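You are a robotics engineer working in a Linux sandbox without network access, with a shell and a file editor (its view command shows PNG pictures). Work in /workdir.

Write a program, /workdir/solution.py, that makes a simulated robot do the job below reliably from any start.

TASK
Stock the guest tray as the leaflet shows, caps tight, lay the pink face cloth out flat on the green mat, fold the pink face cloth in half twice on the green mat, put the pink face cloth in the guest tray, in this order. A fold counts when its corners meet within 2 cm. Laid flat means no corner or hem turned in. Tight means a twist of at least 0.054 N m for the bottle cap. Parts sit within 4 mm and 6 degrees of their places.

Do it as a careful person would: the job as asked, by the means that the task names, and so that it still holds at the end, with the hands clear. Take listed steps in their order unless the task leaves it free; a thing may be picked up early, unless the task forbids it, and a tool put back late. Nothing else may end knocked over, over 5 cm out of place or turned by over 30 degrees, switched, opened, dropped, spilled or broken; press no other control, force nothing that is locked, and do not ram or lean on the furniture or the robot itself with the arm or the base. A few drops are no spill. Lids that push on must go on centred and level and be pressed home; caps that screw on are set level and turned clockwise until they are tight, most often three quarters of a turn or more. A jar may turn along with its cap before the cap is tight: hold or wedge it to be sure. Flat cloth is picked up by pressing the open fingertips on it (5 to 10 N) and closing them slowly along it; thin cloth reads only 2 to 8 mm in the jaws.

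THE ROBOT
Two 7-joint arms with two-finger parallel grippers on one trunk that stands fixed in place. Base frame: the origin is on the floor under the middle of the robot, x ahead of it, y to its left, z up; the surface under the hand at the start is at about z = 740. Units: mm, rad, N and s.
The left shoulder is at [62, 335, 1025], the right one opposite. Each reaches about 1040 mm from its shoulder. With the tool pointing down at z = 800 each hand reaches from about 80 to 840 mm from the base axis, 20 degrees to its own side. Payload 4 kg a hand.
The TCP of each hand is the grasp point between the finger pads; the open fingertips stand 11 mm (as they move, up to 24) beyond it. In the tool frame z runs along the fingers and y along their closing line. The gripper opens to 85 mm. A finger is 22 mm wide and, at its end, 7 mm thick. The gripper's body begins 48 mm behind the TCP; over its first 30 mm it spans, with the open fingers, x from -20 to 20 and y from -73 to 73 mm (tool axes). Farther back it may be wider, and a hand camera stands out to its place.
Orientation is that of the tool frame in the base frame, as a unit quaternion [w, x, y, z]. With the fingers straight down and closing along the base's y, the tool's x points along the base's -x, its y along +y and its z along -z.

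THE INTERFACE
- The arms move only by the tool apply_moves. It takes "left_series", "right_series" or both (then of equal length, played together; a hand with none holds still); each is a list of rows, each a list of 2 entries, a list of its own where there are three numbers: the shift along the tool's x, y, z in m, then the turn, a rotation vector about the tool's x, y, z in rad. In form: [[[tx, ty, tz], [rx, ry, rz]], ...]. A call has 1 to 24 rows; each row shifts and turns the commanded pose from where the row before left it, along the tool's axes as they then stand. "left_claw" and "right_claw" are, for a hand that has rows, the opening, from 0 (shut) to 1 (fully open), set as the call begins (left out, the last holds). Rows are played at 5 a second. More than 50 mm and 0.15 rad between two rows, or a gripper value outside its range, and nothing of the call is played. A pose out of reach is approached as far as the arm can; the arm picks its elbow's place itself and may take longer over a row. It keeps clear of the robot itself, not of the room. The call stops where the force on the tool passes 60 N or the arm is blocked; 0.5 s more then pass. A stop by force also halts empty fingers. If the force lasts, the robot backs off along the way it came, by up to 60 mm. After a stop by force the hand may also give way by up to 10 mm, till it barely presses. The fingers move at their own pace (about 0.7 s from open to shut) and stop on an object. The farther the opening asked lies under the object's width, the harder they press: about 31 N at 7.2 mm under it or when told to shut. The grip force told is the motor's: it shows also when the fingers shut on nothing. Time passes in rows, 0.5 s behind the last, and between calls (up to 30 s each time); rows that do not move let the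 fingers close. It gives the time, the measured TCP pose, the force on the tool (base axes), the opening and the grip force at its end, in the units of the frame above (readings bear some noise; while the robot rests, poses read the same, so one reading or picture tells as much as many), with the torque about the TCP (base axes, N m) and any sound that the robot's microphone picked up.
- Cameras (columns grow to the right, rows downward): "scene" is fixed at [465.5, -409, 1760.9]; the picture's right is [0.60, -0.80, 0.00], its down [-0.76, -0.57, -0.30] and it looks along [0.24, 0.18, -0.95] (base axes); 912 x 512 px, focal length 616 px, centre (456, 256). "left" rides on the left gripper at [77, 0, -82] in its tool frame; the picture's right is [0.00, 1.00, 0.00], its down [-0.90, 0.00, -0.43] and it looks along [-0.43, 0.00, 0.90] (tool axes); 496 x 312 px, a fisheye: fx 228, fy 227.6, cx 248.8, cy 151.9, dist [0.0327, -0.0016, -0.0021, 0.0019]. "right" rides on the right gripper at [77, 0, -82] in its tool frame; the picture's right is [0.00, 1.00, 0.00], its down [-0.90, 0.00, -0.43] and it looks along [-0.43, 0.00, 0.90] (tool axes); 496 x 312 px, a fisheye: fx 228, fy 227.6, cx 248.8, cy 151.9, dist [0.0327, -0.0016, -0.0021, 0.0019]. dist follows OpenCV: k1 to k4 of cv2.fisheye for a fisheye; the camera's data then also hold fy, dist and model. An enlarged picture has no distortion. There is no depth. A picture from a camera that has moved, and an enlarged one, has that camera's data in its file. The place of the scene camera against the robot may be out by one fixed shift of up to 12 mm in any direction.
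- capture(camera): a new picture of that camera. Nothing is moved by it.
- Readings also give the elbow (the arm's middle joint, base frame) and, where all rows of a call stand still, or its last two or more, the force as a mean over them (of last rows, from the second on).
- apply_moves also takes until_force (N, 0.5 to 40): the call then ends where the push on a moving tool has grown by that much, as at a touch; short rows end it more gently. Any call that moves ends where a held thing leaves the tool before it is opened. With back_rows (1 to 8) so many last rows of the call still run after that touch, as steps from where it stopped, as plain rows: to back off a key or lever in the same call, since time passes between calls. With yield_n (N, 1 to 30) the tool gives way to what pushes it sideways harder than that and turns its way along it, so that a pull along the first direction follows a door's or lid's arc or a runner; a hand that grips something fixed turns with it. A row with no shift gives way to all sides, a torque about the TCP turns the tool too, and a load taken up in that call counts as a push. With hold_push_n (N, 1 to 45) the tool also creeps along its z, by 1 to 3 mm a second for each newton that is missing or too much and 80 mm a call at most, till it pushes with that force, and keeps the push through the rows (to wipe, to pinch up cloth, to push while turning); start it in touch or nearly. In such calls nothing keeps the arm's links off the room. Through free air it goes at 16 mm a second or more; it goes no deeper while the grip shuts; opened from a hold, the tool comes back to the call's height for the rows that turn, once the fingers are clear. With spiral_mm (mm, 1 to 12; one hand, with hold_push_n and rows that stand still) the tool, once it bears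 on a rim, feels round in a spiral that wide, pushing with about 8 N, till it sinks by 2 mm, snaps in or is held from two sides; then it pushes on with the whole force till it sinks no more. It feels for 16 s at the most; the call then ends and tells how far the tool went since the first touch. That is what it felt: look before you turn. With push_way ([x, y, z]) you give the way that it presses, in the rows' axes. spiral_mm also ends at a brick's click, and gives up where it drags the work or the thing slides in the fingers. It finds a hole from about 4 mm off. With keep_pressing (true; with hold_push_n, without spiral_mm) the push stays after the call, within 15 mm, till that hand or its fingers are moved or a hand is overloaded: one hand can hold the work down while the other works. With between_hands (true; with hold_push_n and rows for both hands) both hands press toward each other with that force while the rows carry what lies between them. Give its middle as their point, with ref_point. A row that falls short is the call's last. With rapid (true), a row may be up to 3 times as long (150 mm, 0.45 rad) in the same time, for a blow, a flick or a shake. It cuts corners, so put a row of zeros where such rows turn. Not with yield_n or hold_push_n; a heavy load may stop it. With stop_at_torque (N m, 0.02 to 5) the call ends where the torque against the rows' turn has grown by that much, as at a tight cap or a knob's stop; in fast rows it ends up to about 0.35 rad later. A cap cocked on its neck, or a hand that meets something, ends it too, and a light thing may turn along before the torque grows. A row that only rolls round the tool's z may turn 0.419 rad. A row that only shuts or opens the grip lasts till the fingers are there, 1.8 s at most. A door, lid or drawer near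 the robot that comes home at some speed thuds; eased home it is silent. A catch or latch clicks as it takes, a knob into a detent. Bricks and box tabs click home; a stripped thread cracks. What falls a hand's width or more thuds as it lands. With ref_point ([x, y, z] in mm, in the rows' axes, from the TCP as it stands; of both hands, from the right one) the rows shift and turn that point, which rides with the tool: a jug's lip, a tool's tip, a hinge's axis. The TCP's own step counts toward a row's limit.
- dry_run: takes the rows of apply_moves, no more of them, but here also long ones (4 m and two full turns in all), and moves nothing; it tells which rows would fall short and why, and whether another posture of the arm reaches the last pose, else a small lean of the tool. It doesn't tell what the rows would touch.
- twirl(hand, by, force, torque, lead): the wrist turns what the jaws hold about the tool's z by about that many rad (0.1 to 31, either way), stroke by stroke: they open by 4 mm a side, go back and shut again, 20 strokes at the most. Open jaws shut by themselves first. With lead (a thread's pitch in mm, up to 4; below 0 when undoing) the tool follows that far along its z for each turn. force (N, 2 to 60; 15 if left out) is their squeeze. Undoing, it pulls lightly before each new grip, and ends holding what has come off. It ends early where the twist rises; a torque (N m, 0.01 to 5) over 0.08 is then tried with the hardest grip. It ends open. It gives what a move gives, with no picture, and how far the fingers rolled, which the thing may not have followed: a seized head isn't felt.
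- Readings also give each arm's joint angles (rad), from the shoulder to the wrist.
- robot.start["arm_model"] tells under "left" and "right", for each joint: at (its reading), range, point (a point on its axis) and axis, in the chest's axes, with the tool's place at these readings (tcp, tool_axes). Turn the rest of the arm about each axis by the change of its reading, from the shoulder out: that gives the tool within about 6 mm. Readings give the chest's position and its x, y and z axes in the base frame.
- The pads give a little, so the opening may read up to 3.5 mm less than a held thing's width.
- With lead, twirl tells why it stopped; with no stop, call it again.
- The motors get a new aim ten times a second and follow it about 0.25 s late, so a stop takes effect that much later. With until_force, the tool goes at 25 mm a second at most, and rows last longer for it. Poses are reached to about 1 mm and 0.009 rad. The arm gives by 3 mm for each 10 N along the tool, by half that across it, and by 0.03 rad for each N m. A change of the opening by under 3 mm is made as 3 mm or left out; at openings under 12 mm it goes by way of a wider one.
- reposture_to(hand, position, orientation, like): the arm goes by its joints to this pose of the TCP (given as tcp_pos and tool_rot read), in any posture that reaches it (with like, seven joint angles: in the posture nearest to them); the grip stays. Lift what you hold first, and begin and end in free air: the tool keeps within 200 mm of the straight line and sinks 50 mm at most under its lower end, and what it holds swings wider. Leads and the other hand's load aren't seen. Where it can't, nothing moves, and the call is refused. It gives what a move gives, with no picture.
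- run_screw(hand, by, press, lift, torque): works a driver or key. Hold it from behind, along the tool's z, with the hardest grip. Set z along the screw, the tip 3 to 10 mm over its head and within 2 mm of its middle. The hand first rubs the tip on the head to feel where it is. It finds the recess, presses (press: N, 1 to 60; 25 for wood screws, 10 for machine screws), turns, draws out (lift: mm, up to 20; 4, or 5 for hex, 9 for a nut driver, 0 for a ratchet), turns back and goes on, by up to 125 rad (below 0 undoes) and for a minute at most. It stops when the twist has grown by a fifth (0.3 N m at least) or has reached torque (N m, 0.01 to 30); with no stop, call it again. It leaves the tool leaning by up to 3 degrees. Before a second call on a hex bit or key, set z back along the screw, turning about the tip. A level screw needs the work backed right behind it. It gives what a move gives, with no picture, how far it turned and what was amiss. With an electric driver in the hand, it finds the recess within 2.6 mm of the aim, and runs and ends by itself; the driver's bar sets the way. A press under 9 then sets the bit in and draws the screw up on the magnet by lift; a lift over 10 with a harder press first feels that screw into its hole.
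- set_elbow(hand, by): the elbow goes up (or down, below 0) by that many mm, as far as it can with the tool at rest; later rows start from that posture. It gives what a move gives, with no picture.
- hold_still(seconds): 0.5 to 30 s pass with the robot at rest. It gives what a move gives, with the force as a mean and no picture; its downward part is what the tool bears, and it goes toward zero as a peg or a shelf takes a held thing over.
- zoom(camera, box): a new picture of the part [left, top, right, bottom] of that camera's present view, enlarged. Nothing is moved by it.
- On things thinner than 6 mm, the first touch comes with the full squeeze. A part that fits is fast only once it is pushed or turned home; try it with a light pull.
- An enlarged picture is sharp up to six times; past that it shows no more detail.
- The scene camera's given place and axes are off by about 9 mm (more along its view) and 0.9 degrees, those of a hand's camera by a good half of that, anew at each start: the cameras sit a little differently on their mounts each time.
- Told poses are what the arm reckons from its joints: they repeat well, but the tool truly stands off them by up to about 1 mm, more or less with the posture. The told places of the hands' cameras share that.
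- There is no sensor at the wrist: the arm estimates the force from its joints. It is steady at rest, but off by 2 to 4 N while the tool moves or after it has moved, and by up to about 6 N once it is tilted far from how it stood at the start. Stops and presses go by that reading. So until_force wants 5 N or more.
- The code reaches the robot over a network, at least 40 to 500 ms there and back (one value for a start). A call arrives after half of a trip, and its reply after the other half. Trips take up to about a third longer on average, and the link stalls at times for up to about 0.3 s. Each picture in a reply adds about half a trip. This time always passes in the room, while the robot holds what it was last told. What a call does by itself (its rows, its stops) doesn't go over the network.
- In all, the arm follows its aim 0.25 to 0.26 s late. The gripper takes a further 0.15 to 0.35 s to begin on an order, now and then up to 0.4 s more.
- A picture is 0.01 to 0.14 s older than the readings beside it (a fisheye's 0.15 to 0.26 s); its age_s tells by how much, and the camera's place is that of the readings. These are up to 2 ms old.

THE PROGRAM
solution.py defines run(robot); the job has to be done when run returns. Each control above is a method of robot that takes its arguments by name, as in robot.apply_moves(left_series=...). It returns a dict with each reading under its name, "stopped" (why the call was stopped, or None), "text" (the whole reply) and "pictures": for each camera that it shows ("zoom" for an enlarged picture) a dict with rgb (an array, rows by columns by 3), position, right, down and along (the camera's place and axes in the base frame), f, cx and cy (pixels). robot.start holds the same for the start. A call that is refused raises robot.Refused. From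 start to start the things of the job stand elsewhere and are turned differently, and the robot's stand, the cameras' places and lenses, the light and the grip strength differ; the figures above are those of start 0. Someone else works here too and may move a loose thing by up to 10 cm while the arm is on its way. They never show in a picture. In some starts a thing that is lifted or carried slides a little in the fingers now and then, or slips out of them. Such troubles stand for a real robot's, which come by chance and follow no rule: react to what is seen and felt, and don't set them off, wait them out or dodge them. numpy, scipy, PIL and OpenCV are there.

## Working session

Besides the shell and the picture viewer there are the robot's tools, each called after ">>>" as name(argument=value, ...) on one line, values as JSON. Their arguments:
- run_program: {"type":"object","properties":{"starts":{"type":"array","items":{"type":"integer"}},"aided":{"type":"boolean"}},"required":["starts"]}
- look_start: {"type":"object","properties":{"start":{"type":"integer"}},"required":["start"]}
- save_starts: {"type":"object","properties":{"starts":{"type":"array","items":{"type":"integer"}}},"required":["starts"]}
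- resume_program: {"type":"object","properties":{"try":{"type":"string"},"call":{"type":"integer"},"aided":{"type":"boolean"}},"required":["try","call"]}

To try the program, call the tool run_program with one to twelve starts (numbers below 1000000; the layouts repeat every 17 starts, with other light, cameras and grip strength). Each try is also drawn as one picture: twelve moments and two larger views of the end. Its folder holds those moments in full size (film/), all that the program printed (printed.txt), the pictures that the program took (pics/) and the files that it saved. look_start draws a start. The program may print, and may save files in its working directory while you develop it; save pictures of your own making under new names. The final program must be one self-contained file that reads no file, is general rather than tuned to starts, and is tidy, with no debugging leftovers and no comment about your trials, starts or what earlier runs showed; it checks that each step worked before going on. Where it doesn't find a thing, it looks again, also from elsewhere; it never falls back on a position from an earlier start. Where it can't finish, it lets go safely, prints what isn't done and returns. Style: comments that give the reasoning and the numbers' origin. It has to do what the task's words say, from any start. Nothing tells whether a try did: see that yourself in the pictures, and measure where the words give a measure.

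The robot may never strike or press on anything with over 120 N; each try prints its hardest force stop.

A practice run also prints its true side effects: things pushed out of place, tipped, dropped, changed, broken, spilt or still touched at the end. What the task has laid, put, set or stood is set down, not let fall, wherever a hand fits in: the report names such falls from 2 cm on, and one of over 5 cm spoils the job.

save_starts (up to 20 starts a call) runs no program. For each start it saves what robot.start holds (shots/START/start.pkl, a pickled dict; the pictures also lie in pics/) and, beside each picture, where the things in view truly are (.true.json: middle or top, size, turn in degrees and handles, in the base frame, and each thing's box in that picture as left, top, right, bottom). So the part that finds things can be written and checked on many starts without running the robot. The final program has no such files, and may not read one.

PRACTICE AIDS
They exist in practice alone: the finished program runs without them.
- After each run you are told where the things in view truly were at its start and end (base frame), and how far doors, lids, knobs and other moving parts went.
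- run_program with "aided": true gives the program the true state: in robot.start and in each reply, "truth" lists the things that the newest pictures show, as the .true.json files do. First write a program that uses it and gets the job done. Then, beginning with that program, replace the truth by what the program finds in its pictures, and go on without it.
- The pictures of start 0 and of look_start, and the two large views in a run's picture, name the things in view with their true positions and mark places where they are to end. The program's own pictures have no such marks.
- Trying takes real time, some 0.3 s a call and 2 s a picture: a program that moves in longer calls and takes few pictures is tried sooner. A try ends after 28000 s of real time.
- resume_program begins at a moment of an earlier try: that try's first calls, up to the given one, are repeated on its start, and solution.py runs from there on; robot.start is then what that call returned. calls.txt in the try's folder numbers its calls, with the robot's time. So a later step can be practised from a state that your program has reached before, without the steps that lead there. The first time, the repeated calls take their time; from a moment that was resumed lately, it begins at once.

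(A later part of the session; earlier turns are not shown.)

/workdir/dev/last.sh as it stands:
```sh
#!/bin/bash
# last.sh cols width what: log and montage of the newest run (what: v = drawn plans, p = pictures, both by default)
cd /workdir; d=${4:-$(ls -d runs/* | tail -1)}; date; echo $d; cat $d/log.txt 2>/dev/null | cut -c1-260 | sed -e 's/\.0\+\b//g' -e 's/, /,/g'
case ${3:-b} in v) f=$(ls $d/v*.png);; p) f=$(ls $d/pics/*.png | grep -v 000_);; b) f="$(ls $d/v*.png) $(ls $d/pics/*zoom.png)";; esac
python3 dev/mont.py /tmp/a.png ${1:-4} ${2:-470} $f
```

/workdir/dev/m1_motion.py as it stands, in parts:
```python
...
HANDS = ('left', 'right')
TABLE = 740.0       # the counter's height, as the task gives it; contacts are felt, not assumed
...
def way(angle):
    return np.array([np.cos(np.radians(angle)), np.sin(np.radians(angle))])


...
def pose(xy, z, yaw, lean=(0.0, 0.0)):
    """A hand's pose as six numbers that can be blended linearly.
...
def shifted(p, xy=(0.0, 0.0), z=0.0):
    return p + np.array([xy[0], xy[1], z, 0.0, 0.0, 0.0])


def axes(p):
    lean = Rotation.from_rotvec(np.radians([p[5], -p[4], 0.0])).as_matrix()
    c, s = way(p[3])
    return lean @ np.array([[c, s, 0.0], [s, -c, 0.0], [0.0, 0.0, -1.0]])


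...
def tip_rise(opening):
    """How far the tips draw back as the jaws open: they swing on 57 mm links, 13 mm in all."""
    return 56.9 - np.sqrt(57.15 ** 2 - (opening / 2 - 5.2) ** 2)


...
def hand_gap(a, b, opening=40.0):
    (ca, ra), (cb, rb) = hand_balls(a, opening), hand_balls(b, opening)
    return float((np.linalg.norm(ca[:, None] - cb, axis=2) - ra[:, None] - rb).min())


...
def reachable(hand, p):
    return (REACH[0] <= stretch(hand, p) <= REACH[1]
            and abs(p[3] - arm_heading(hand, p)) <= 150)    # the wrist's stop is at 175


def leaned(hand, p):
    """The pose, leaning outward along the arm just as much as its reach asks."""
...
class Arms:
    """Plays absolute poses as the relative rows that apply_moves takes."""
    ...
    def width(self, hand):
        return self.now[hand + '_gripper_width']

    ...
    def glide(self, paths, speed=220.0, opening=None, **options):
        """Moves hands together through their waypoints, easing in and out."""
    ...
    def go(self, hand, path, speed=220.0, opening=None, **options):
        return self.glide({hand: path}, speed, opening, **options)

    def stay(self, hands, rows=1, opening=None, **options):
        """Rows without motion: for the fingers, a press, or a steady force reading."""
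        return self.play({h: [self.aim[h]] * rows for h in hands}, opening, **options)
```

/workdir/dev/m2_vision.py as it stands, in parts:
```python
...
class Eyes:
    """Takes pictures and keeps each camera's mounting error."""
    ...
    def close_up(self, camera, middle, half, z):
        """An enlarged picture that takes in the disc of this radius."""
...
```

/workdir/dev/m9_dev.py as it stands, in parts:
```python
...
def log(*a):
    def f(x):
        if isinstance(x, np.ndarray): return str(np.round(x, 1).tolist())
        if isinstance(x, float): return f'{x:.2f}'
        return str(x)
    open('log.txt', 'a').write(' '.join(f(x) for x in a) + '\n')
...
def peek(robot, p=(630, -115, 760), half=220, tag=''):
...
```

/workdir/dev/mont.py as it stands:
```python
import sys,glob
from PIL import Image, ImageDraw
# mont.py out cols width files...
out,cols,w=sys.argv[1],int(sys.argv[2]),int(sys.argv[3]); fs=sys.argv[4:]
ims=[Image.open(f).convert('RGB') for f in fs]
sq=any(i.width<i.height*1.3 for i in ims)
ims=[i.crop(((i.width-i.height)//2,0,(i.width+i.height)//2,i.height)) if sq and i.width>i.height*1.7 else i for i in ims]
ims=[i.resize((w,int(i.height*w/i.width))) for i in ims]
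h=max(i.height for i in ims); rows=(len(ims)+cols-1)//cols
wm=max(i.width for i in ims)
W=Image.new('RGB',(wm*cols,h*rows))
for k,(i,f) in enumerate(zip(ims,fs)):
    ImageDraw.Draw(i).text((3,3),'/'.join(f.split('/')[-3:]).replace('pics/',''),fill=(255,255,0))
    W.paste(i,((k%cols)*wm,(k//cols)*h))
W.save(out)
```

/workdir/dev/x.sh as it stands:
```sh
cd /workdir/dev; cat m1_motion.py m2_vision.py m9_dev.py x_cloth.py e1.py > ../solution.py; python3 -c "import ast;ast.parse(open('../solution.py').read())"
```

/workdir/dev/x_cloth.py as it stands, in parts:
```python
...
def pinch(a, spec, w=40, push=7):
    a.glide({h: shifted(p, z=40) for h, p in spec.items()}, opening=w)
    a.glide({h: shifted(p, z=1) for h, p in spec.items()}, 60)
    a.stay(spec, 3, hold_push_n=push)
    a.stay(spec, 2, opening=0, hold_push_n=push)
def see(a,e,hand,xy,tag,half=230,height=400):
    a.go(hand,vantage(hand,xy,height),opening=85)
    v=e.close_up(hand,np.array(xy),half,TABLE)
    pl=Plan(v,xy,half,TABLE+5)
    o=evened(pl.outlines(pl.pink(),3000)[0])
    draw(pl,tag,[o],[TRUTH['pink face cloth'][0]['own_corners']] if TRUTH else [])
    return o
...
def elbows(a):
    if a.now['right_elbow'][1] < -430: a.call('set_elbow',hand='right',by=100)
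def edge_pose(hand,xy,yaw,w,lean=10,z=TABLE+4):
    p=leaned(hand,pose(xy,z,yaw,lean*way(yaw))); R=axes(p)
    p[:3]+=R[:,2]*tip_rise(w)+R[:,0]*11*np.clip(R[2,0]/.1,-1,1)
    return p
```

View /tmp/a.png

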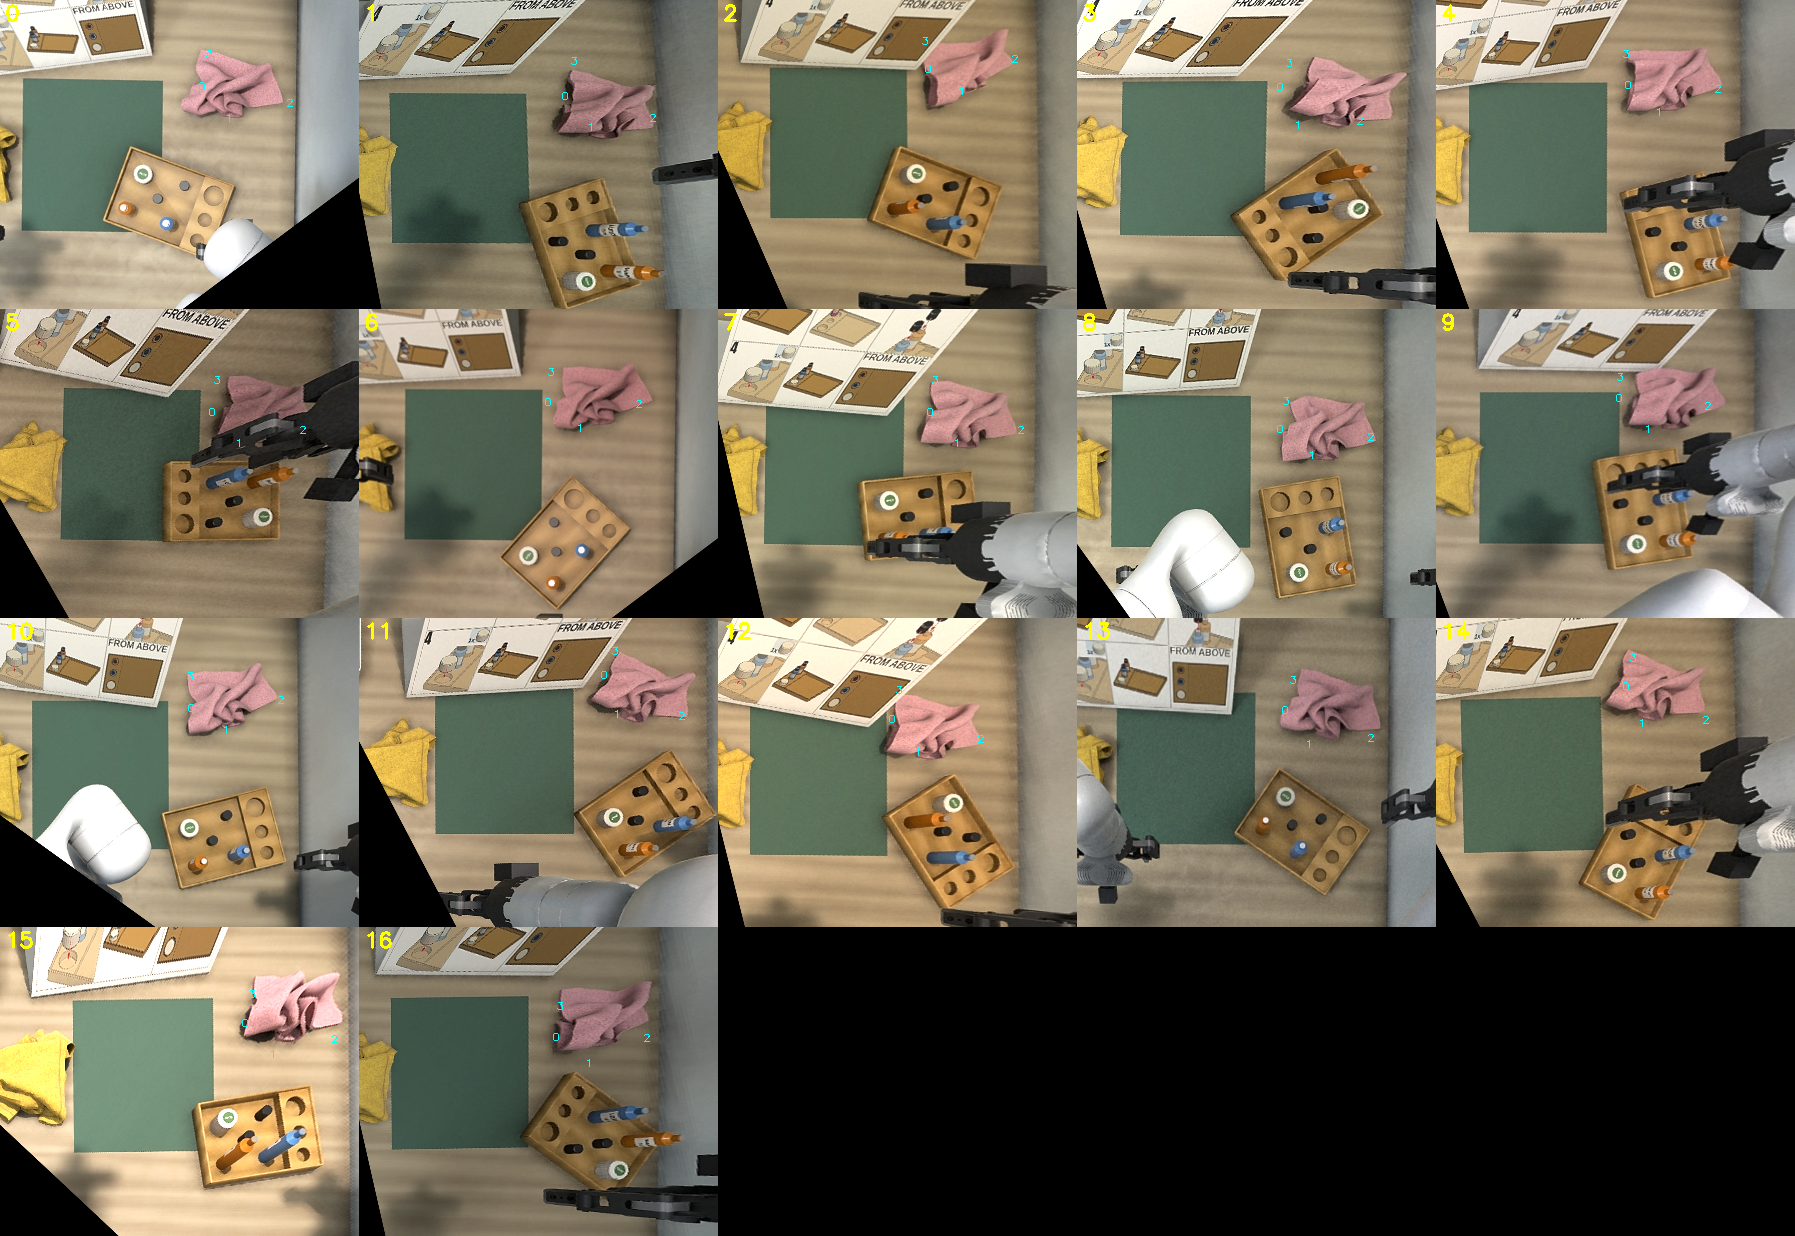

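```bash
cd /workdir/dev; tail -1 ../runs/014_start10/calls.txt; cat > e1.py <<'E'
def run(robot):
    a=Arms(robot); e=Eyes(a)
    a.stay(HANDS,1)
    # nudge the top layer toward the fold
    p=pose((690,-232),790,0,(10,0))
    a.go('right',[shifted(p,z=80),p],opening=0)
    a.go('right',shifted(p,z=-32),60)
    a.stay(['right'],4,hold_push_n=3)
    peek(robot)
    a.go('right',shifted(a.aim['right'],(-20,0)),30,hold_push_n=3)
    peek(robot)
    a.go('right',shifted(a.aim['right'],z=100),100)
    c=peek(robot)[:,:2]
    # second fold: left end to right end; right hand far, left hand near
    w=36; ins=13
    far=np.array([c[1][0]-18,c[1][1]-ins]); near=np.array([c[1][0]-118,c[1][1]-ins])
    pr=edge_pose('right',far,0,w,5); pl=edge_pose('left',near,0,w,38)
    log('gap',hand_gap(pl,pr),reachable('left',pl),reachable('right',pr))
    a.go('right',shifted(pr,z=100),opening=w); elbows(a)
    a.go('left',[shifted(pl,(-60,60),130),shifted(pl,z=100)],opening=w)
    pinch(a,{'left':pl,'right':pr},w)
    log('w',a.width('left'),a.width('right'))
    peek(robot)
    s={h:a.aim[h].copy() for h in HANDS}
    span=c[1][1]-c[0][1]-ins-30
    def at(h,k,z): 
        p=shifted(s[h],(0,-k*span)); p[2]=z; return leaned(h,p)
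    log('gaps',[round(hand_gap(at('left',k,800),at('right',k,800))) for k in (0,.5,1)])
    a.glide({h:[at(h,.03,770),at(h,.2,820),at(h,.5,850)] for h in HANDS},120)
    peek(robot)
    a.glide({h:[at(h,.8,820),at(h,.96,785),at(h,1,770)] for h in HANDS},120)
    peek(robot)
    a.stay(HANDS,3,opening=30)
    a.glide({h:shifted(a.aim[h],(0,0),60) for h in HANDS},100)
    a.go('left',pose((400,250),950,-20))
    o=see(a,e,'right',(700,-180),'fold',half=130,height=300)
E
bash x.sh && echo ok
```

```text
97 141.1 s zoom
ok
```

>>> resume_program(try="014_start10", call=97, aided=true)

```text
start 10: the program ran to its end; ended at 179 s after 27 calls; force stops 0; side effects: none; picture: runs/015_start10/film.png
truly, at the start (base frame, mm): guest tray middle [485.0, -407.0, 750.0], turned 104.0 degrees; little shampoo bottle middle [420.0, -338.0, 780.0], turned 104.0 degrees; little lotion bottle middle [444.0, -434.0, 780.0], turned 104.0 degrees; round soap middle [505.0, -321.0, 757.0], turned 104.0 degrees; bottle cap middle [478.0, -380.0, 753.0], turned 104.0 degrees; bottle cap middle [538.0, -414.0, 753.0], turned 104.0 degrees; pink face cloth middle [806.0, -405.0, 762.0], its own corners [[806.0, -327.0, 746.0], [753.0, -410.0, 743.0], [825.0, -544.0, 743.0], [881.0, -325.0, 744.0]], 33% lying open; green mat top [640.0, -115.0, 740.0], turned -90.0 degrees; guest tray inside top [476.0, -374.0, 745.0], turned 104.0 degrees; yellow t-shirt middle [624.0, 155.0, 763.0], its own corners (two of the hem, then the upper outer ends) [[535.0, 135.0, 742.0], [605.0, 76.0, 755.0], [679.0, 67.0, 751.0], [589.0, 256.0, 741.0]], the middle of its top edge [731.0, 122.0, 754.0], 24% lying open
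truly, at the end (base frame, mm): guest tray middle [485.0, -407.0, 750.0], turned 104.0 degrees; little shampoo bottle middle [420.0, -338.0, 780.0], turned 104.0 degrees; little lotion bottle middle [444.0, -434.0, 780.0], turned 104.0 degrees; round soap middle [505.0, -321.0, 757.0], turned 104.0 degrees; bottle cap middle [478.0, -380.0, 753.0], turned 104.0 degrees; bottle cap middle [538.0, -414.0, 753.0], turned 104.0 degrees; pink face cloth middle [721.0, -117.0, 749.0], its own corners [[780.0, -246.0, 743.0], [776.0, 32.0, 743.0], [781.0, -107.0, 758.0], [795.0, -241.0, 760.0]], 47% lying open; green mat top [640.0, -115.0, 740.0], turned -90.0 degrees; guest tray inside top [476.0, -374.0, 745.0], turned 104.0 degrees; guest tray leaflet middle [923.0, -54.0, 873.0], turned -97.0 degrees; yellow t-shirt middle [624.0, 154.0, 763.0], its own corners (two of the hem, then the upper outer ends) [[533.0, 70.0, 742.0], [609.0, 77.0, 751.0], [679.0, 67.0, 751.0], [589.0, 256.0, 741.0]], the middle of its top edge [731.0, 122.0, 754.0], 24% lying open; folded blue t-shirt middle [611.0, 394.0, 770.0], turned -89.0 degrees; folded blue t-shirt middle [607.0, 387.0, 750.0], turned -91.0 degrees
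```

```bash
cd /workdir; python3 - <<'E'
s=open('dev/last.sh').read()
s=s.replace("""b) f="$(ls $d/v*.png) $(ls $d/pics/*zoom.png)";;""","""b) f="$(ls $d/v*.png) $(ls $d/pics/*zoom.png | tail -n +2)";;""")
open('dev/last.sh','w').write(s)
E
bash dev/last.sh 4 400 b; cut -c1-170 runs/015*/trace.txt | head -24
```

```text
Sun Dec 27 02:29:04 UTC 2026
runs/015_start10
cloth  [[782,-256,743],[781,21,744],[781,21,754],[802,-250,760]] 760 0.51
cloth  [[767,-262,743],[784,16,744],[784,16,754],[783,-259,761]] 761 0.52
cloth  [[767,-263,743],[784,16,744],[784,16,754],[783,-259,761]] 761 0.52
gap 4.98 True False
w 9.40 3.80
cloth  [[780,-246,743],[782,27,744],[782,2,759],[795,-241,760]] 762 0.49
gaps [-1,3,3]
  ! 168.40 ['left hand out of reach,approached as far as the arm can: row 5 (row 5: the arm would meet the other arm; short by 15 mm and 0 rad)']
cloth  [[780,-246,743],[743,20,743],[781,-49,828],[795,-241,760]] 830 0.44
  ! 169.70 ['left hand out of reach,approached as far as the arm can: row 2 (row 2: the arm would meet the other arm; short by 11 mm and 0 rad)']
cloth  [[780,-246,743],[732,10,743],[781,-73,829],[795,-241,760]] 831 0.42
  ! 172.70 ['left hand out of reach,approached as far as the arm can: row 3 (row 3: the arm would meet the other arm; short by 4 mm and 0 rad)']
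  true [[780,-246,743],[776,32,743],[781,-107,758],[795,-241,760]] 785 0.47
[72/142.0] apply l [402.1, 251.0, 951.9, -20.3, 0.0, -0.0] F [-0.6, -0.5, -1.3] Tz 0.06 w 29.7 0.0 E [126, 261, 1435]  
[72/142.0] apply r [716.2, -110.1, 1010.4, 18.7, 41.2, 14.2] F [2.0, 0.7, -0.2] Tz -0.08 w 85.0 0.0 E [230, -250, 1401]  
[75/144.4] apply r [688.8, -233.1, 790.4, -0.3, 9.9, -0.1] F [0.5, -0.2, 0.1] Tz -0.02 w 0.0 19.9 E [368, -218, 1289]  
[78/146.0] apply r [688.6, -233.1, 757.9, -0.2, 9.8, -0.1] F [1.7, -0.8, 0.1] Tz 0.05 w 0.0 19.9 E [380, -217, 1274]  
[83/147.4] apply r [689.2, -232.8, 753.5, -0.2, 9.9, -0.1] F [1.6, -0.8, 0.5] Tz -0.05 w 0.0 20.1 E [382, -216, 1271] {'hold_push_n': 3} 
[94/149.6] apply r [671.1, -232.3, 748.3, -0.2, 10.0, -0.1] F [1.7, -0.5, 2.8] Tz 0.05 w 0.0 20.4 E [374, -215, 1280] {'hold_push_n': 3} 
[100/151.8] apply r [670.8, -232.2, 847.2, -0.2, 10.0, -0.1] F [1.0, -0.6, 0.0] Tz -0.34 w 0.0 20.2 E [336, -223, 1324]  
[106/155.2] apply r [776.0, 1.8, 843.3, -0.3, 11.7, 2.8] F [1.1, -0.8, 0.6] Tz 0.11 w 36.0 0.1 E [431, -153, 1114]  
[110/158.1] apply l [675.6, 3.1, 847.3, -0.1, 37.7, 0.1] F [-0.9, 0.5, -0.7] Tz 0.02 w 35.7 0.1 E [214, 40, 1288]  
[114/160.8] apply l [674.9, 3.6, 788.3, -0.1, 37.8, -0.0] F [-1.0, -1.2, -0.9] Tz 0.2 w 35.7 0.0 E [250, 47, 1272]  
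[114/160.8] apply r [776.8, 3.6, 783.8, -0.1, 11.3, 2.7] F [1.3, -0.7, 0.0] Tz 0.0 w 36.0 0.0 E [419, -126, 1105]  
[119/162.6] apply l [675.1, 2.8, 750.9, -0.1, 37.9, -0.2] F [-1.2, 0.2, 2.7] Tz 0.02 w 36.0 0.5 E [261, 34, 1247]  
[119/162.6] apply r [778.1, 2.2, 747.3, -0.1, 11.3, 2.6] F [1.1, -1.7, 3.3] Tz 0.16 w 36.0 0.7 E [418, -119, 1093]  
[123/163.8] apply l [676.6, 2.1, 750.5, -0.1, 37.9, -0.3] F [-2.3, 0.2, 4.7] Tz 0.03 w 36.0 0.8 E [263, 35, 1246] {'hold_push_n': 7} 
[123/163.8] apply r [778.0, 2.3, 746.5, -0.2, 11.4, 2.5] F [0.3, -2.0, 5.8] Tz 0.17 w 36.4 0.9 E [418, -119, 1092] {'hold_push_n': 7} 
[132/165.8] apply l [678.0, -0.7, 751.1, -0.2, 38.2, -0.8] F [-2.7, -1.8, 7.4] Tz 0.01 w 9.4 25.0 E [263, 35, 1246] {'hold_push_n': 7} 
[132/165.8] apply r [779.5, 1.9, 746.9, -0.2, 11.5, 2.4] F [0.1, -3.1, 7.5] Tz 0.08 w 3.8 24.3 E [418, -119, 1091] {'hold_push_n': 7} 
[147/168.4] apply l [678.5, -37.6, 803.8, -0.2, 37.9, -0.2] F [0.5, -1.0, -1.2] Tz 0.13 w 8.8 24.2 E [250, 47, 1271]  ['left hand out of reach, approached as far as the a
[147/168.4] apply r [778.2, -48.7, 815.1, -0.2, 11.1, 3.1] F [0.4, 0.4, -0.4] Tz -0.24 w 3.8 25.4 E [406, -131, 1157]  
[156/169.7] apply l [678.4, -53.5, 805.8, -0.2, 38.1, -0.2] F [2.3, -0.7, -1.0] Tz 0.11 w 8.8 24.7 E [247, 40, 1266]  ['left hand out of reach, approached as far as the a
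[156/169.7] apply r [778.2, -73.3, 816.6, -0.3, 11.3, 2.8] F [-2.1, 0.0, -1.1] Tz -0.17 w 3.8 24.8 E [404, -135, 1170]  
[163/171.5] apply l [677.7, -52.0, 805.4, -0.2, 38.1, -0.2] F [0.7, -0.9, -0.7] Tz 0.21 w 29.7 0.0 E [246, 41, 1267]  
[163/171.5] apply r [778.7, -73.5, 816.1, -0.2, 11.4, 2.8] F [1.5, -0.1, -0.1] Tz -0.17 w 30.1 0.1 E [403, -135, 1171]  
[166/172.7] apply l [678.0, -52.3, 839.5, -0.2, 38.1, -0.2] F [-0.1, 0.1, -2.1] Tz 0.07 w 29.7 0.1 E [244, 58, 1288]  ['left hand out of reach, approached as far as the a
```

View /tmp/a.png

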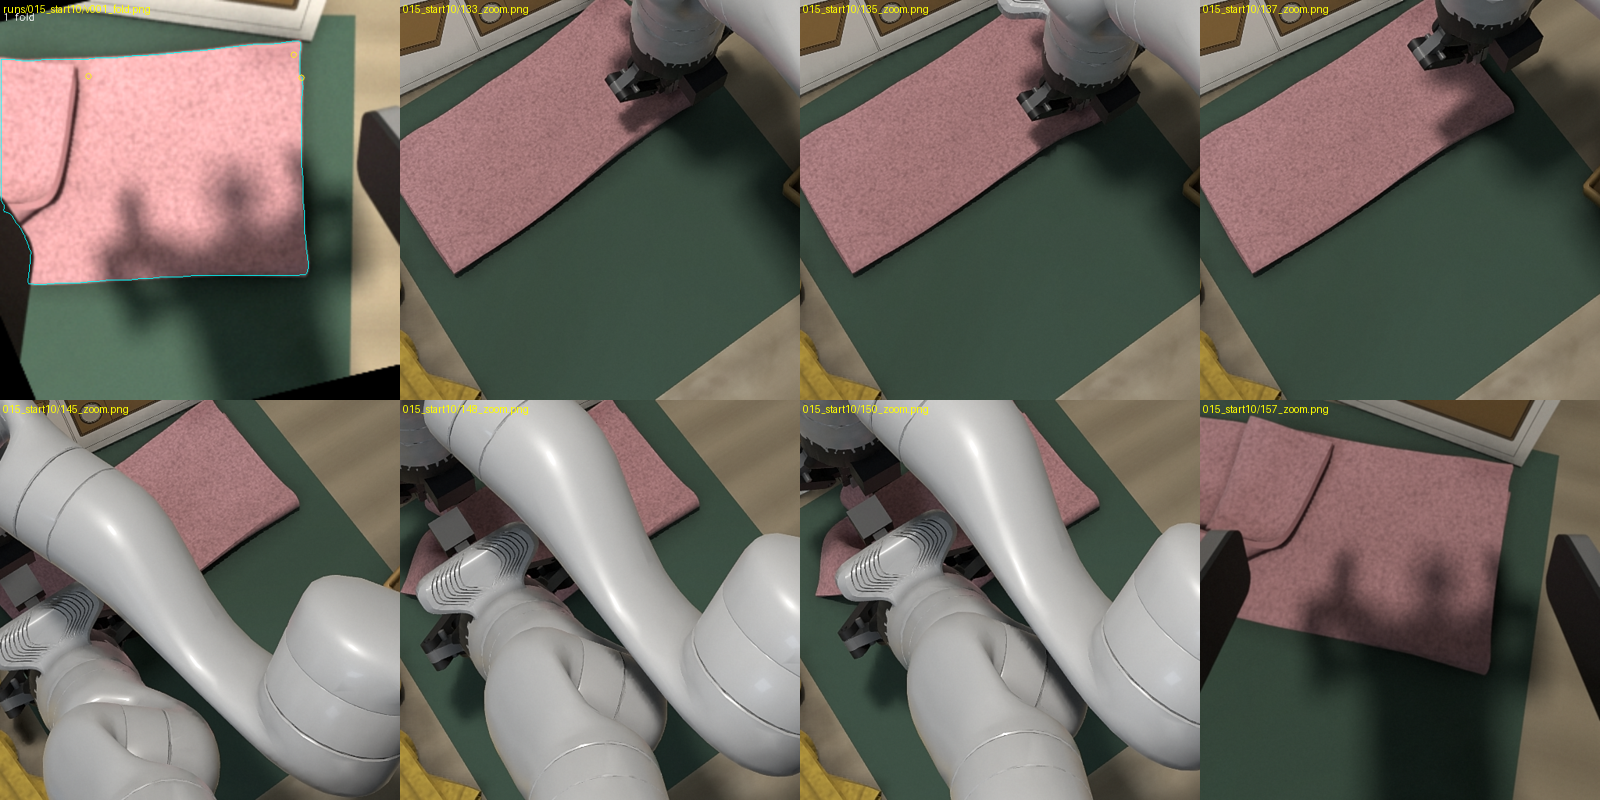

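```bash
cd /workdir/dev; cat >> x_cloth.py <<'E'
def hem_pose(hand,edge,inward,yaw,w,gap,thick,lean=0,z=TABLE):
    """outer finger on the table, gap outside the edge; inner finger thick higher"""
    tilt=np.degrees(np.arcsin(thick/w))
    p=leaned(hand,pose(edge+inward*(w/2-gap),z+thick/2,yaw,lean*way(yaw)+tilt*inward)); R=axes(p)
    p[:3]+=R[:,2]*tip_rise(w)+R[:,0]*11*np.clip(R[2,0]/.1,-1,1)
    return p
E
cat > e1.py <<'E'
def run(robot):
    a=Arms(robot); e=Eyes(a)
    a.stay(HANDS,1)
    c=peek(robot)[:,:2]
    h='right'; w=36
    p=hem_pose(h,np.array([c[1][0]-66,c[1][1]+3]),way(-90),0,w,3,8,10)
    a.go(h,shifted(p,z=100),opening=w); elbows(a)
    pinch(a,{h:p},w)
    log('w',a.width(h))
    e.close_up(h,p,90,TABLE)
    s=a.aim[h].copy()
    span=c[1][1]-c[0][1]-15-33
    def at(k,z): 
        p=shifted(s,(0,-k*span)); p[2]=z; p[5]=np.interp(k,[0,1],[s[5],25]); return leaned(h,p)
    a.go(h,[at(.03,770),at(.2,820)],120)
    peek(robot); e.close_up(h,a.aim[h],120,780)
    a.go(h,[at(.5,850)],120)
    peek(robot)
    a.go(h,[at(.8,820),at(.96,790),at(1,775)],120)
    peek(robot)
    a.stay([h],3,opening=30)
    a.go(h,shifted(a.aim[h],(0,-20),60),100)
    peek(robot)
    o=see(a,e,'right',(700,-180),'fold',half=130,height=300)
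E
bash x.sh && echo ok
```

```text
ok
```

>>> resume_program(try="014_start10", call=97, aided=true)

```text
start 10: the program ran to its end; ended at 164 s after 22 calls; force stops 0; side effects: none; picture: runs/016_start10/film.png
truly, at the start (base frame, mm): guest tray middle [485.0, -407.0, 750.0], turned 104.0 degrees; little shampoo bottle middle [420.0, -338.0, 780.0], turned 104.0 degrees; little lotion bottle middle [444.0, -434.0, 780.0], turned 104.0 degrees; round soap middle [505.0, -321.0, 757.0], turned 104.0 degrees; bottle cap middle [478.0, -380.0, 753.0], turned 104.0 degrees; bottle cap middle [538.0, -414.0, 753.0], turned 104.0 degrees; pink face cloth middle [806.0, -405.0, 762.0], its own corners [[806.0, -327.0, 746.0], [753.0, -410.0, 743.0], [825.0, -544.0, 743.0], [881.0, -325.0, 744.0]], 33% lying open; green mat top [640.0, -115.0, 740.0], turned -90.0 degrees; guest tray inside top [476.0, -374.0, 745.0], turned 104.0 degrees; yellow t-shirt middle [624.0, 155.0, 763.0], its own corners (two of the hem, then the upper outer ends) [[535.0, 135.0, 742.0], [605.0, 76.0, 755.0], [679.0, 67.0, 751.0], [589.0, 256.0, 741.0]], the middle of its top edge [731.0, 122.0, 754.0], 24% lying open
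truly, at the end (base frame, mm): guest tray middle [485.0, -407.0, 750.0], turned 104.0 degrees; little shampoo bottle middle [420.0, -338.0, 780.0], turned 104.0 degrees; round soap middle [505.0, -321.0, 757.0], turned 104.0 degrees; bottle cap middle [478.0, -380.0, 753.0], turned 104.0 degrees; bottle cap middle [538.0, -414.0, 753.0], turned 104.0 degrees; pink face cloth middle [723.0, -184.0, 753.0], its own corners [[781.0, -249.0, 743.0], [786.0, -242.0, 765.0], [788.0, -258.0, 755.0], [802.0, -243.0, 757.0]], 27% lying open; green mat top [640.0, -115.0, 740.0], turned -90.0 degrees; guest tray inside top [476.0, -374.0, 745.0], turned 104.0 degrees; guest tray leaflet middle [923.0, -54.0, 873.0], turned -97.0 degrees; yellow t-shirt middle [624.0, 154.0, 763.0], its own corners (two of the hem, then the upper outer ends) [[533.0, 70.0, 742.0], [609.0, 77.0, 751.0], [679.0, 67.0, 751.0], [589.0, 256.0, 741.0]], the middle of its top edge [731.0, 122.0, 754.0], 24% lying open; folded blue t-shirt middle [611.0, 394.0, 770.0], turned -89.0 degrees; folded blue t-shirt middle [607.0, 387.0, 750.0], turned -91.0 degrees
```

```bash
cd /workdir; bash dev/last.sh 5 330 b; cut -c1-170 runs/016*/trace.txt | sed -n 3,9p
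```

```text
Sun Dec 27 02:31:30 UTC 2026
runs/016_start10
cloth  [[782,-256,743],[781,21,744],[781,21,754],[802,-250,760]] 760 0.51
w 11.20
  true [[781,-249,743],[778,28,743],[783,27,755],[801,-243,760]] 760 0.49
cloth  [[781,-249,743],[770,-9,819],[782,-21,829],[801,-243,760]] 830 0.42
  true [[781,-249,743],[770,-9,819],[782,-20,829],[801,-243,760]] 830 0.42
cloth  [[781,-249,743],[779,-87,855],[785,-96,865],[801,-243,760]] 872 0.30
cloth  [[781,-249,743],[779,-205,794],[786,-217,796],[801,-243,759]] 804 0.26
cloth  [[781,-249,743],[786,-242,765],[788,-258,755],[802,-243,757]] 779 0.27
  true [[781,-249,743],[786,-242,765],[788,-258,755],[802,-243,757]] 779 0.27
[7/145.4] apply r [725.2, 7.8, 844.6, -0.5, 12.1, -12.2] F [1.4, 0.2, 0.3] Tz -0.16 w 36.4 0.1 E [401, -98, 1109]  
[8/146.8] apply r [725.9, 8.5, 784.2, -0.3, 11.5, -12.3] F [1.0, -0.5, 1.0] Tz -0.12 w 36.4 0.0 E [384, -72, 1099]  
[12/148.7] apply r [727.0, 8.3, 745.6, -0.5, 11.6, -12.2] F [1.0, -0.3, 1.2] Tz 0.0 w 36.4 0.1 E [381, -65, 1084]  
[16/149.9] apply r [727.0, 8.7, 745.2, -0.3, 11.6, -11.9] F [-0.4, 0.2, 6.4] Tz 0.04 w 36.8 0.4 E [380, -64, 1086] {'hold_push_n': 7} 
[24/151.5] apply r [728.7, 5.7, 745.9, -0.3, 11.7, -12.5] F [0.4, -1.6, 7.0] Tz -0.21 w 11.2 24.8 E [382, -65, 1084] {'hold_push_n': 7} 
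[37/153.6] apply r [727.4, -38.8, 813.8, -0.3, 11.4, -4.9] F [1.3, -0.7, 0.1] Tz -0.14 w 10.1 24.8 E [358, -78, 1183]  
[49/155.8] apply r [728.6, -109.7, 850.6, -0.5, 11.9, 6.3] F [1.5, 0.0, 0.0] Tz -0.27 w 10.1 24.7 E [356, -137, 1254]  
```

View /tmp/a.png

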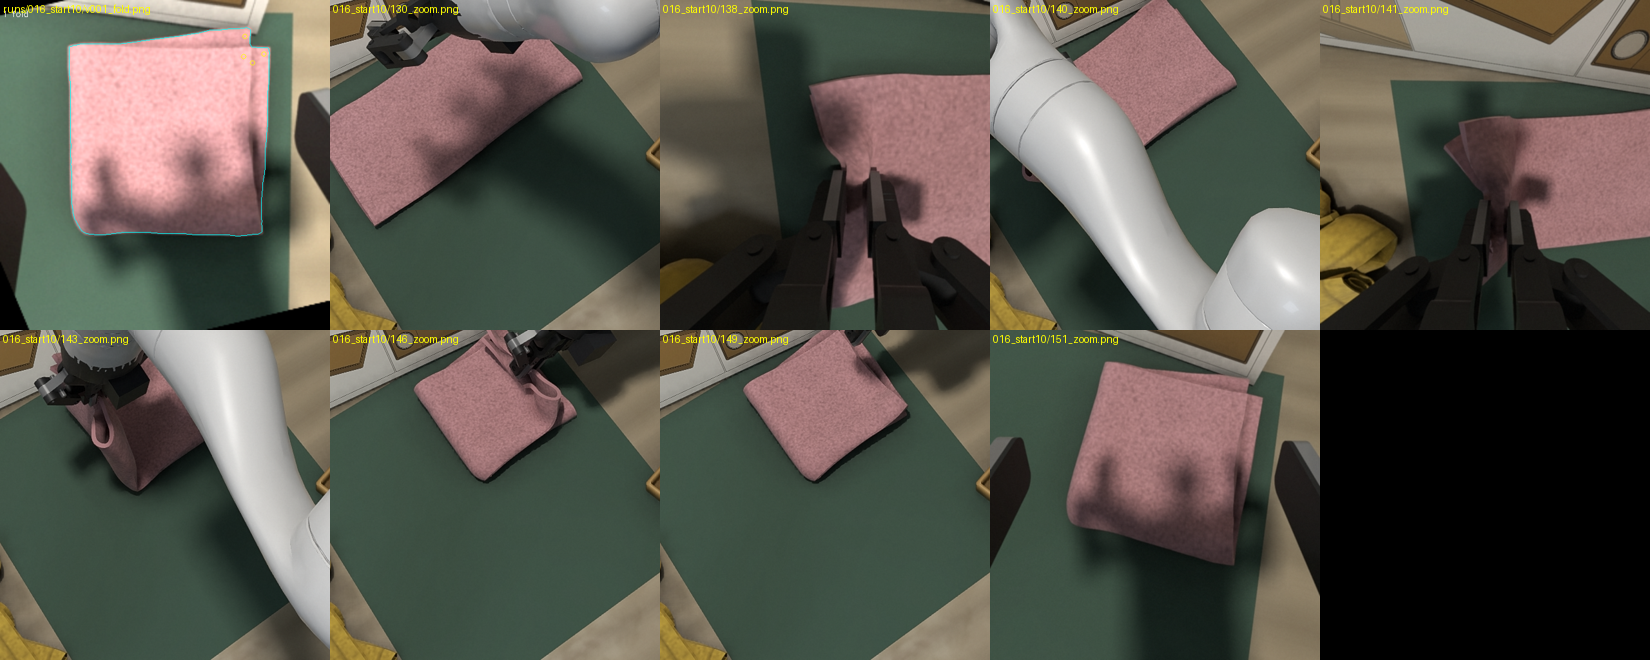

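```bash
cd /workdir/dev; tail -1 ../runs/016_start10/calls.txt; cat > e1.py <<'E'
def run(robot):
    a=Arms(robot); e=Eyes(a)
    byfold='pictures' not in robot.start or 'zoom' not in robot.start['pictures']
    a.stay(HANDS,1)
    c=peek(robot)[:,:2]
    h='right'; w=55
    if byfold: n=way(-90); edge=np.array([722,-110.])
    else: n=way(90); edge=np.array([735,-261.])
    p=hem_pose(h,edge,n,0,w,3,14,10)
    a.go(h,shifted(p,z=100),opening=w); elbows(a)
    pinch(a,{h:p},w)
    log('byfold',byfold,'w',a.width(h))
    e.close_up(h,p,90,TABLE)
    s=a.aim[h].copy()
    a.go(h,[shifted(s,n*10,40),shifted(s,n*70,150),shifted(s,n*70,190)],120)
    peek(robot,(720,-180,850))
    # lay with the held side leading, toward the robot
    yaw=90 if byfold else -90
    at=lambda x,z: leaned(h,pose((x,-120),z,yaw,(12,0)))
    a.go(h,[at(650,930)],120); elbows(a)
    a.go(h,[at(650,885),at(600,820)],100)
    peek(robot,(600,-120,780))
    a.go(h,[at(540,765),at(520,755)],100)
    peek(robot,(600,-120,750))
    a.stay([h],3,opening=50)
    a.go(h,shifted(a.aim[h],(-5,0),60),100)
    peek(robot,(600,-120,750))
    o=see(a,e,'right',(580,-120),'carry',half=130,height=300)
E
bash x.sh && echo ok
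```

```text
119 164.3 s zoom
ok
```

>>> resume_program(try="016_start10", call=119, aided=true)

```text
start 10: the program ran to its end; ended at 196 s after 22 calls; force stops 0; side effects: none; picture: runs/017_start10/film.png
truly, at the start (base frame, mm): guest tray middle [485.0, -407.0, 750.0], turned 104.0 degrees; little shampoo bottle middle [420.0, -338.0, 780.0], turned 104.0 degrees; little lotion bottle middle [444.0, -434.0, 780.0], turned 104.0 degrees; round soap middle [505.0, -321.0, 757.0], turned 104.0 degrees; bottle cap middle [478.0, -380.0, 753.0], turned 104.0 degrees; bottle cap middle [538.0, -414.0, 753.0], turned 104.0 degrees; pink face cloth middle [806.0, -405.0, 762.0], its own corners [[806.0, -327.0, 746.0], [753.0, -410.0, 743.0], [825.0, -544.0, 743.0], [881.0, -325.0, 744.0]], 33% lying open; green mat top [640.0, -115.0, 740.0], turned -90.0 degrees; guest tray inside top [476.0, -374.0, 745.0], turned 104.0 degrees; yellow t-shirt middle [624.0, 155.0, 763.0], its own corners (two of the hem, then the upper outer ends) [[535.0, 135.0, 742.0], [605.0, 76.0, 755.0], [679.0, 67.0, 751.0], [589.0, 256.0, 741.0]], the middle of its top edge [731.0, 122.0, 754.0], 24% lying open
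truly, at the end (base frame, mm): guest tray middle [485.0, -407.0, 750.0], turned 104.0 degrees; little lotion bottle middle [444.0, -434.0, 780.0], turned 104.0 degrees; round soap middle [505.0, -321.0, 757.0], turned 104.0 degrees; bottle cap middle [478.0, -380.0, 753.0], turned 104.0 degrees; bottle cap middle [538.0, -414.0, 753.0], turned 104.0 degrees; pink face cloth middle [563.0, -103.0, 756.0], its own corners [[509.0, -141.0, 743.0], [507.0, -159.0, 774.0], [486.0, -150.0, 767.0], [490.0, -161.0, 757.0]], 26% lying open; green mat top [640.0, -115.0, 740.0], turned -90.0 degrees; yellow t-shirt middle [624.0, 154.0, 763.0], its own corners (two of the hem, then the upper outer ends) [[533.0, 70.0, 742.0], [609.0, 77.0, 751.0], [679.0, 67.0, 751.0], [589.0, 256.0, 741.0]], the middle of its top edge [731.0, 122.0, 754.0], 24% lying open; folded blue t-shirt middle [611.0, 394.0, 770.0], turned -89.0 degrees; folded blue t-shirt middle [607.0, 387.0, 750.0], turned -91.0 degrees; guest tray leaflet middle [923.0, -54.0, 873.0], turned -97.0 degrees
```

>>> resume_program(try="016_start10", call=117, aided=true)

```text
start 10: the program ran to its end; ended at 194 s after 22 calls; force stops 0; side effects: none; picture: runs/018_start10/film.png
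truly, at the start (base frame, mm): guest tray middle [485.0, -407.0, 750.0], turned 104.0 degrees; little shampoo bottle middle [420.0, -338.0, 780.0], turned 104.0 degrees; little lotion bottle middle [444.0, -434.0, 780.0], turned 104.0 degrees; round soap middle [505.0, -321.0, 757.0], turned 104.0 degrees; bottle cap middle [478.0, -380.0, 753.0], turned 104.0 degrees; bottle cap middle [538.0, -414.0, 753.0], turned 104.0 degrees; pink face cloth middle [806.0, -405.0, 762.0], its own corners [[806.0, -327.0, 746.0], [753.0, -410.0, 743.0], [825.0, -544.0, 743.0], [881.0, -325.0, 744.0]], 33% lying open; green mat top [640.0, -115.0, 740.0], turned -90.0 degrees; guest tray inside top [476.0, -374.0, 745.0], turned 104.0 degrees; yellow t-shirt middle [624.0, 155.0, 763.0], its own corners (two of the hem, then the upper outer ends) [[535.0, 135.0, 742.0], [605.0, 76.0, 755.0], [679.0, 67.0, 751.0], [589.0, 256.0, 741.0]], the middle of its top edge [731.0, 122.0, 754.0], 24% lying open
truly, at the end (base frame, mm): guest tray middle [485.0, -407.0, 750.0], turned 104.0 degrees; little lotion bottle middle [444.0, -434.0, 780.0], turned 104.0 degrees; round soap middle [505.0, -321.0, 757.0], turned 104.0 degrees; bottle cap middle [478.0, -380.0, 753.0], turned 104.0 degrees; bottle cap middle [538.0, -414.0, 753.0], turned 104.0 degrees; pink face cloth middle [560.0, -102.0, 757.0], its own corners [[511.0, -147.0, 743.0], [507.0, -163.0, 775.0], [486.0, -157.0, 766.0], [494.0, -169.0, 758.0]], 26% lying open; green mat top [640.0, -115.0, 740.0], turned -90.0 degrees; yellow t-shirt middle [624.0, 154.0, 763.0], its own corners (two of the hem, then the upper outer ends) [[533.0, 70.0, 742.0], [609.0, 77.0, 751.0], [679.0, 67.0, 751.0], [589.0, 256.0, 741.0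]], the middle of its top edge [731.0, 122.0, 754.0], 24% lying open; folded blue t-shirt middle [611.0, 394.0, 770.0], turned -89.0 degrees; folded blue t-shirt middle [607.0, 387.0, 750.0], turned -91.0 degrees; guest tray leaflet middle [923.0, -54.0, 873.0], turned -97.0 degrees
```

```bash
cd /workdir; bash dev/last.sh 5 330 b runs/017_start10; bash dev/last.sh 5 330 b runs/018_start10; python3 dev/mont.py /tmp/a.png 6 280 $(ls runs/017*/pics/*zoom.png | tail -6) $(ls runs/018*/pics/*zoom.png | tail -6)
```

```text
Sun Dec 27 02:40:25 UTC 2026
runs/017_start10
cloth  [[781,-249,743],[786,-242,765],[788,-258,755],[802,-243,757]] 779 0.27
byfold False w 12.20
  true [[778,-238,744],[773,-231,788],[772,-251,793],[787,-258,772]] 793 0.24
cloth  [[777,-169,927],[772,-162,970],[772,-180,977],[791,-190,949]] 977 0.13
cloth  [[591,-144,808],[602,-155,851],[585,-149,859],[570,-156,830]] 859 0.18
cloth  [[512,-143,745],[520,-155,788],[506,-149,796],[491,-156,765]] 796 0.24
cloth  [[509,-141,743],[507,-159,774],[486,-150,767],[490,-161,757]] 784 0.26
  true [[509,-141,743],[507,-159,774],[486,-150,767],[490,-161,757]] 784 0.26
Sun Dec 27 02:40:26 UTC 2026
runs/018_start10
cloth  [[781,-249,743],[786,-242,765],[788,-258,755],[802,-243,757]] 779 0.27
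byfold False w 12.90
  true [[778,-236,745],[774,-230,788],[777,-250,791],[789,-256,771]] 791 0.24
cloth  [[778,-167,928],[773,-160,971],[777,-180,975],[793,-185,949]] 975 0.14
cloth  [[595,-147,809],[610,-155,853],[586,-156,857],[580,-167,832]] 857 0.17
cloth  [[517,-146,745],[526,-156,790],[507,-156,795],[499,-165,768]] 795 0.23
cloth  [[511,-147,743],[507,-163,775],[486,-157,766],[494,-169,758]] 786 0.26
  true [[511,-147,743],[507,-163,775],[486,-157,766],[494,-169,758]] 786 0.26
```

View /tmp/a.png

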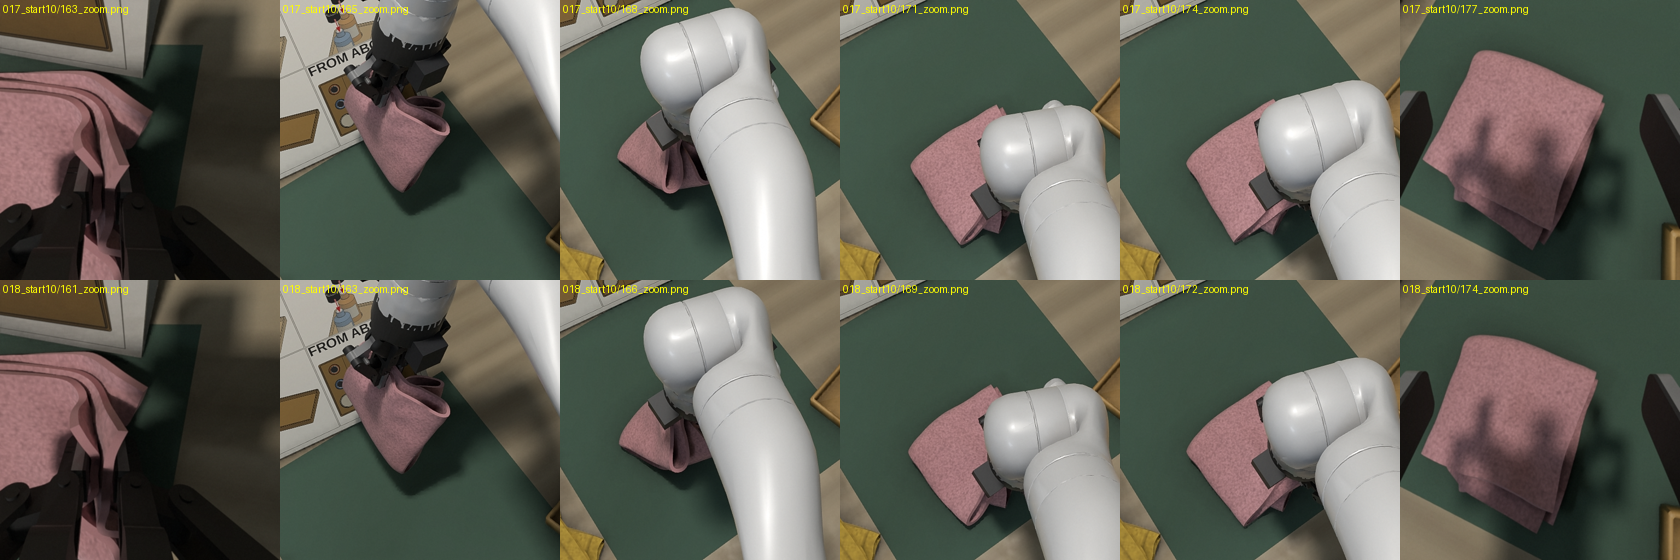

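```bash
cd /workdir/dev; python3 - <<'E'
s=open('e1.py').read()
s=s.replace("""byfold='pictures' not in robot.start or 'zoom' not in robot.start['pictures']""","byfold=True")
open('e1.py','w').write(s)
E
bash x.sh && grep -c "byfold=True" ../solution.py
```

```text
1
```

>>> resume_program(try="016_start10", call=119, aided=true)

```text
start 10: the program ran to its end; ended at 195 s after 22 calls; force stops 0; side effects: none; picture: runs/019_start10/film.png
truly, at the start (base frame, mm): guest tray middle [485.0, -407.0, 750.0], turned 104.0 degrees; little shampoo bottle middle [420.0, -338.0, 780.0], turned 104.0 degrees; little lotion bottle middle [444.0, -434.0, 780.0], turned 104.0 degrees; round soap middle [505.0, -321.0, 757.0], turned 104.0 degrees; bottle cap middle [478.0, -380.0, 753.0], turned 104.0 degrees; bottle cap middle [538.0, -414.0, 753.0], turned 104.0 degrees; pink face cloth middle [806.0, -405.0, 762.0], its own corners [[806.0, -327.0, 746.0], [753.0, -410.0, 743.0], [825.0, -544.0, 743.0], [881.0, -325.0, 744.0]], 33% lying open; green mat top [640.0, -115.0, 740.0], turned -90.0 degrees; guest tray inside top [476.0, -374.0, 745.0], turned 104.0 degrees; yellow t-shirt middle [624.0, 155.0, 763.0], its own corners (two of the hem, then the upper outer ends) [[535.0, 135.0, 742.0], [605.0, 76.0, 755.0], [679.0, 67.0, 751.0], [589.0, 256.0, 741.0]], the middle of its top edge [731.0, 122.0, 754.0], 24% lying open
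truly, at the end (base frame, mm): guest tray middle [485.0, -407.0, 750.0], turned 104.0 degrees; little lotion bottle middle [444.0, -434.0, 780.0], turned 104.0 degrees; bottle cap middle [478.0, -380.0, 753.0], turned 104.0 degrees; bottle cap middle [538.0, -414.0, 753.0], turned 104.0 degrees; pink face cloth middle [553.0, -133.0, 753.0], its own corners [[617.0, -87.0, 743.0], [616.0, -71.0, 765.0], [633.0, -76.0, 754.0], [629.0, -67.0, 751.0]], 27% lying open; green mat top [640.0, -115.0, 740.0], turned -90.0 degrees; yellow t-shirt middle [624.0, 154.0, 763.0], its own corners (two of the hem, then the upper outer ends) [[533.0, 70.0, 742.0], [609.0, 77.0, 751.0], [679.0, 67.0, 751.0], [589.0, 256.0, 741.0]], the middle of its top edge [731.0, 122.0, 754.0], 24% lying open; folded blue t-shirt middle [611.0, 394.0, 770.0], turned -89.0 degrees; folded blue t-shirt middle [607.0, 387.0, 750.0], turned -91.0 degrees; guest tray leaflet middle [923.0, -54.0, 873.0], turned -97.0 degrees
```

```bash
cd /workdir; bash dev/last.sh 5 330 b; python3 dev/mont.py /tmp/a.png 6 280 $(ls runs/019*/pics/*zoom.png | tail -6)
```

```text
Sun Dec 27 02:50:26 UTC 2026
runs/019_start10
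cloth  [[781,-249,743],[786,-242,765],[788,-258,755],[802,-243,757]] 779 0.27
byfold True w 14.70
  true [[783,-235,743],[787,-227,765],[789,-243,754],[804,-230,756]] 779 0.24
cloth  [[781,-206,824],[790,-245,860],[789,-235,836],[794,-230,832]] 961 0.11
cloth  [[627,-94,742],[641,-76,755],[651,-81,745],[643,-76,743]] 855 0.12
cloth  [[612,-86,743],[612,-72,766],[628,-76,754],[624,-67,751]] 793 0.22
cloth  [[617,-87,743],[616,-71,765],[633,-76,754],[629,-67,751]] 775 0.27
  true [[617,-87,743],[616,-71,765],[633,-76,754],[629,-67,751]] 775 0.27
```

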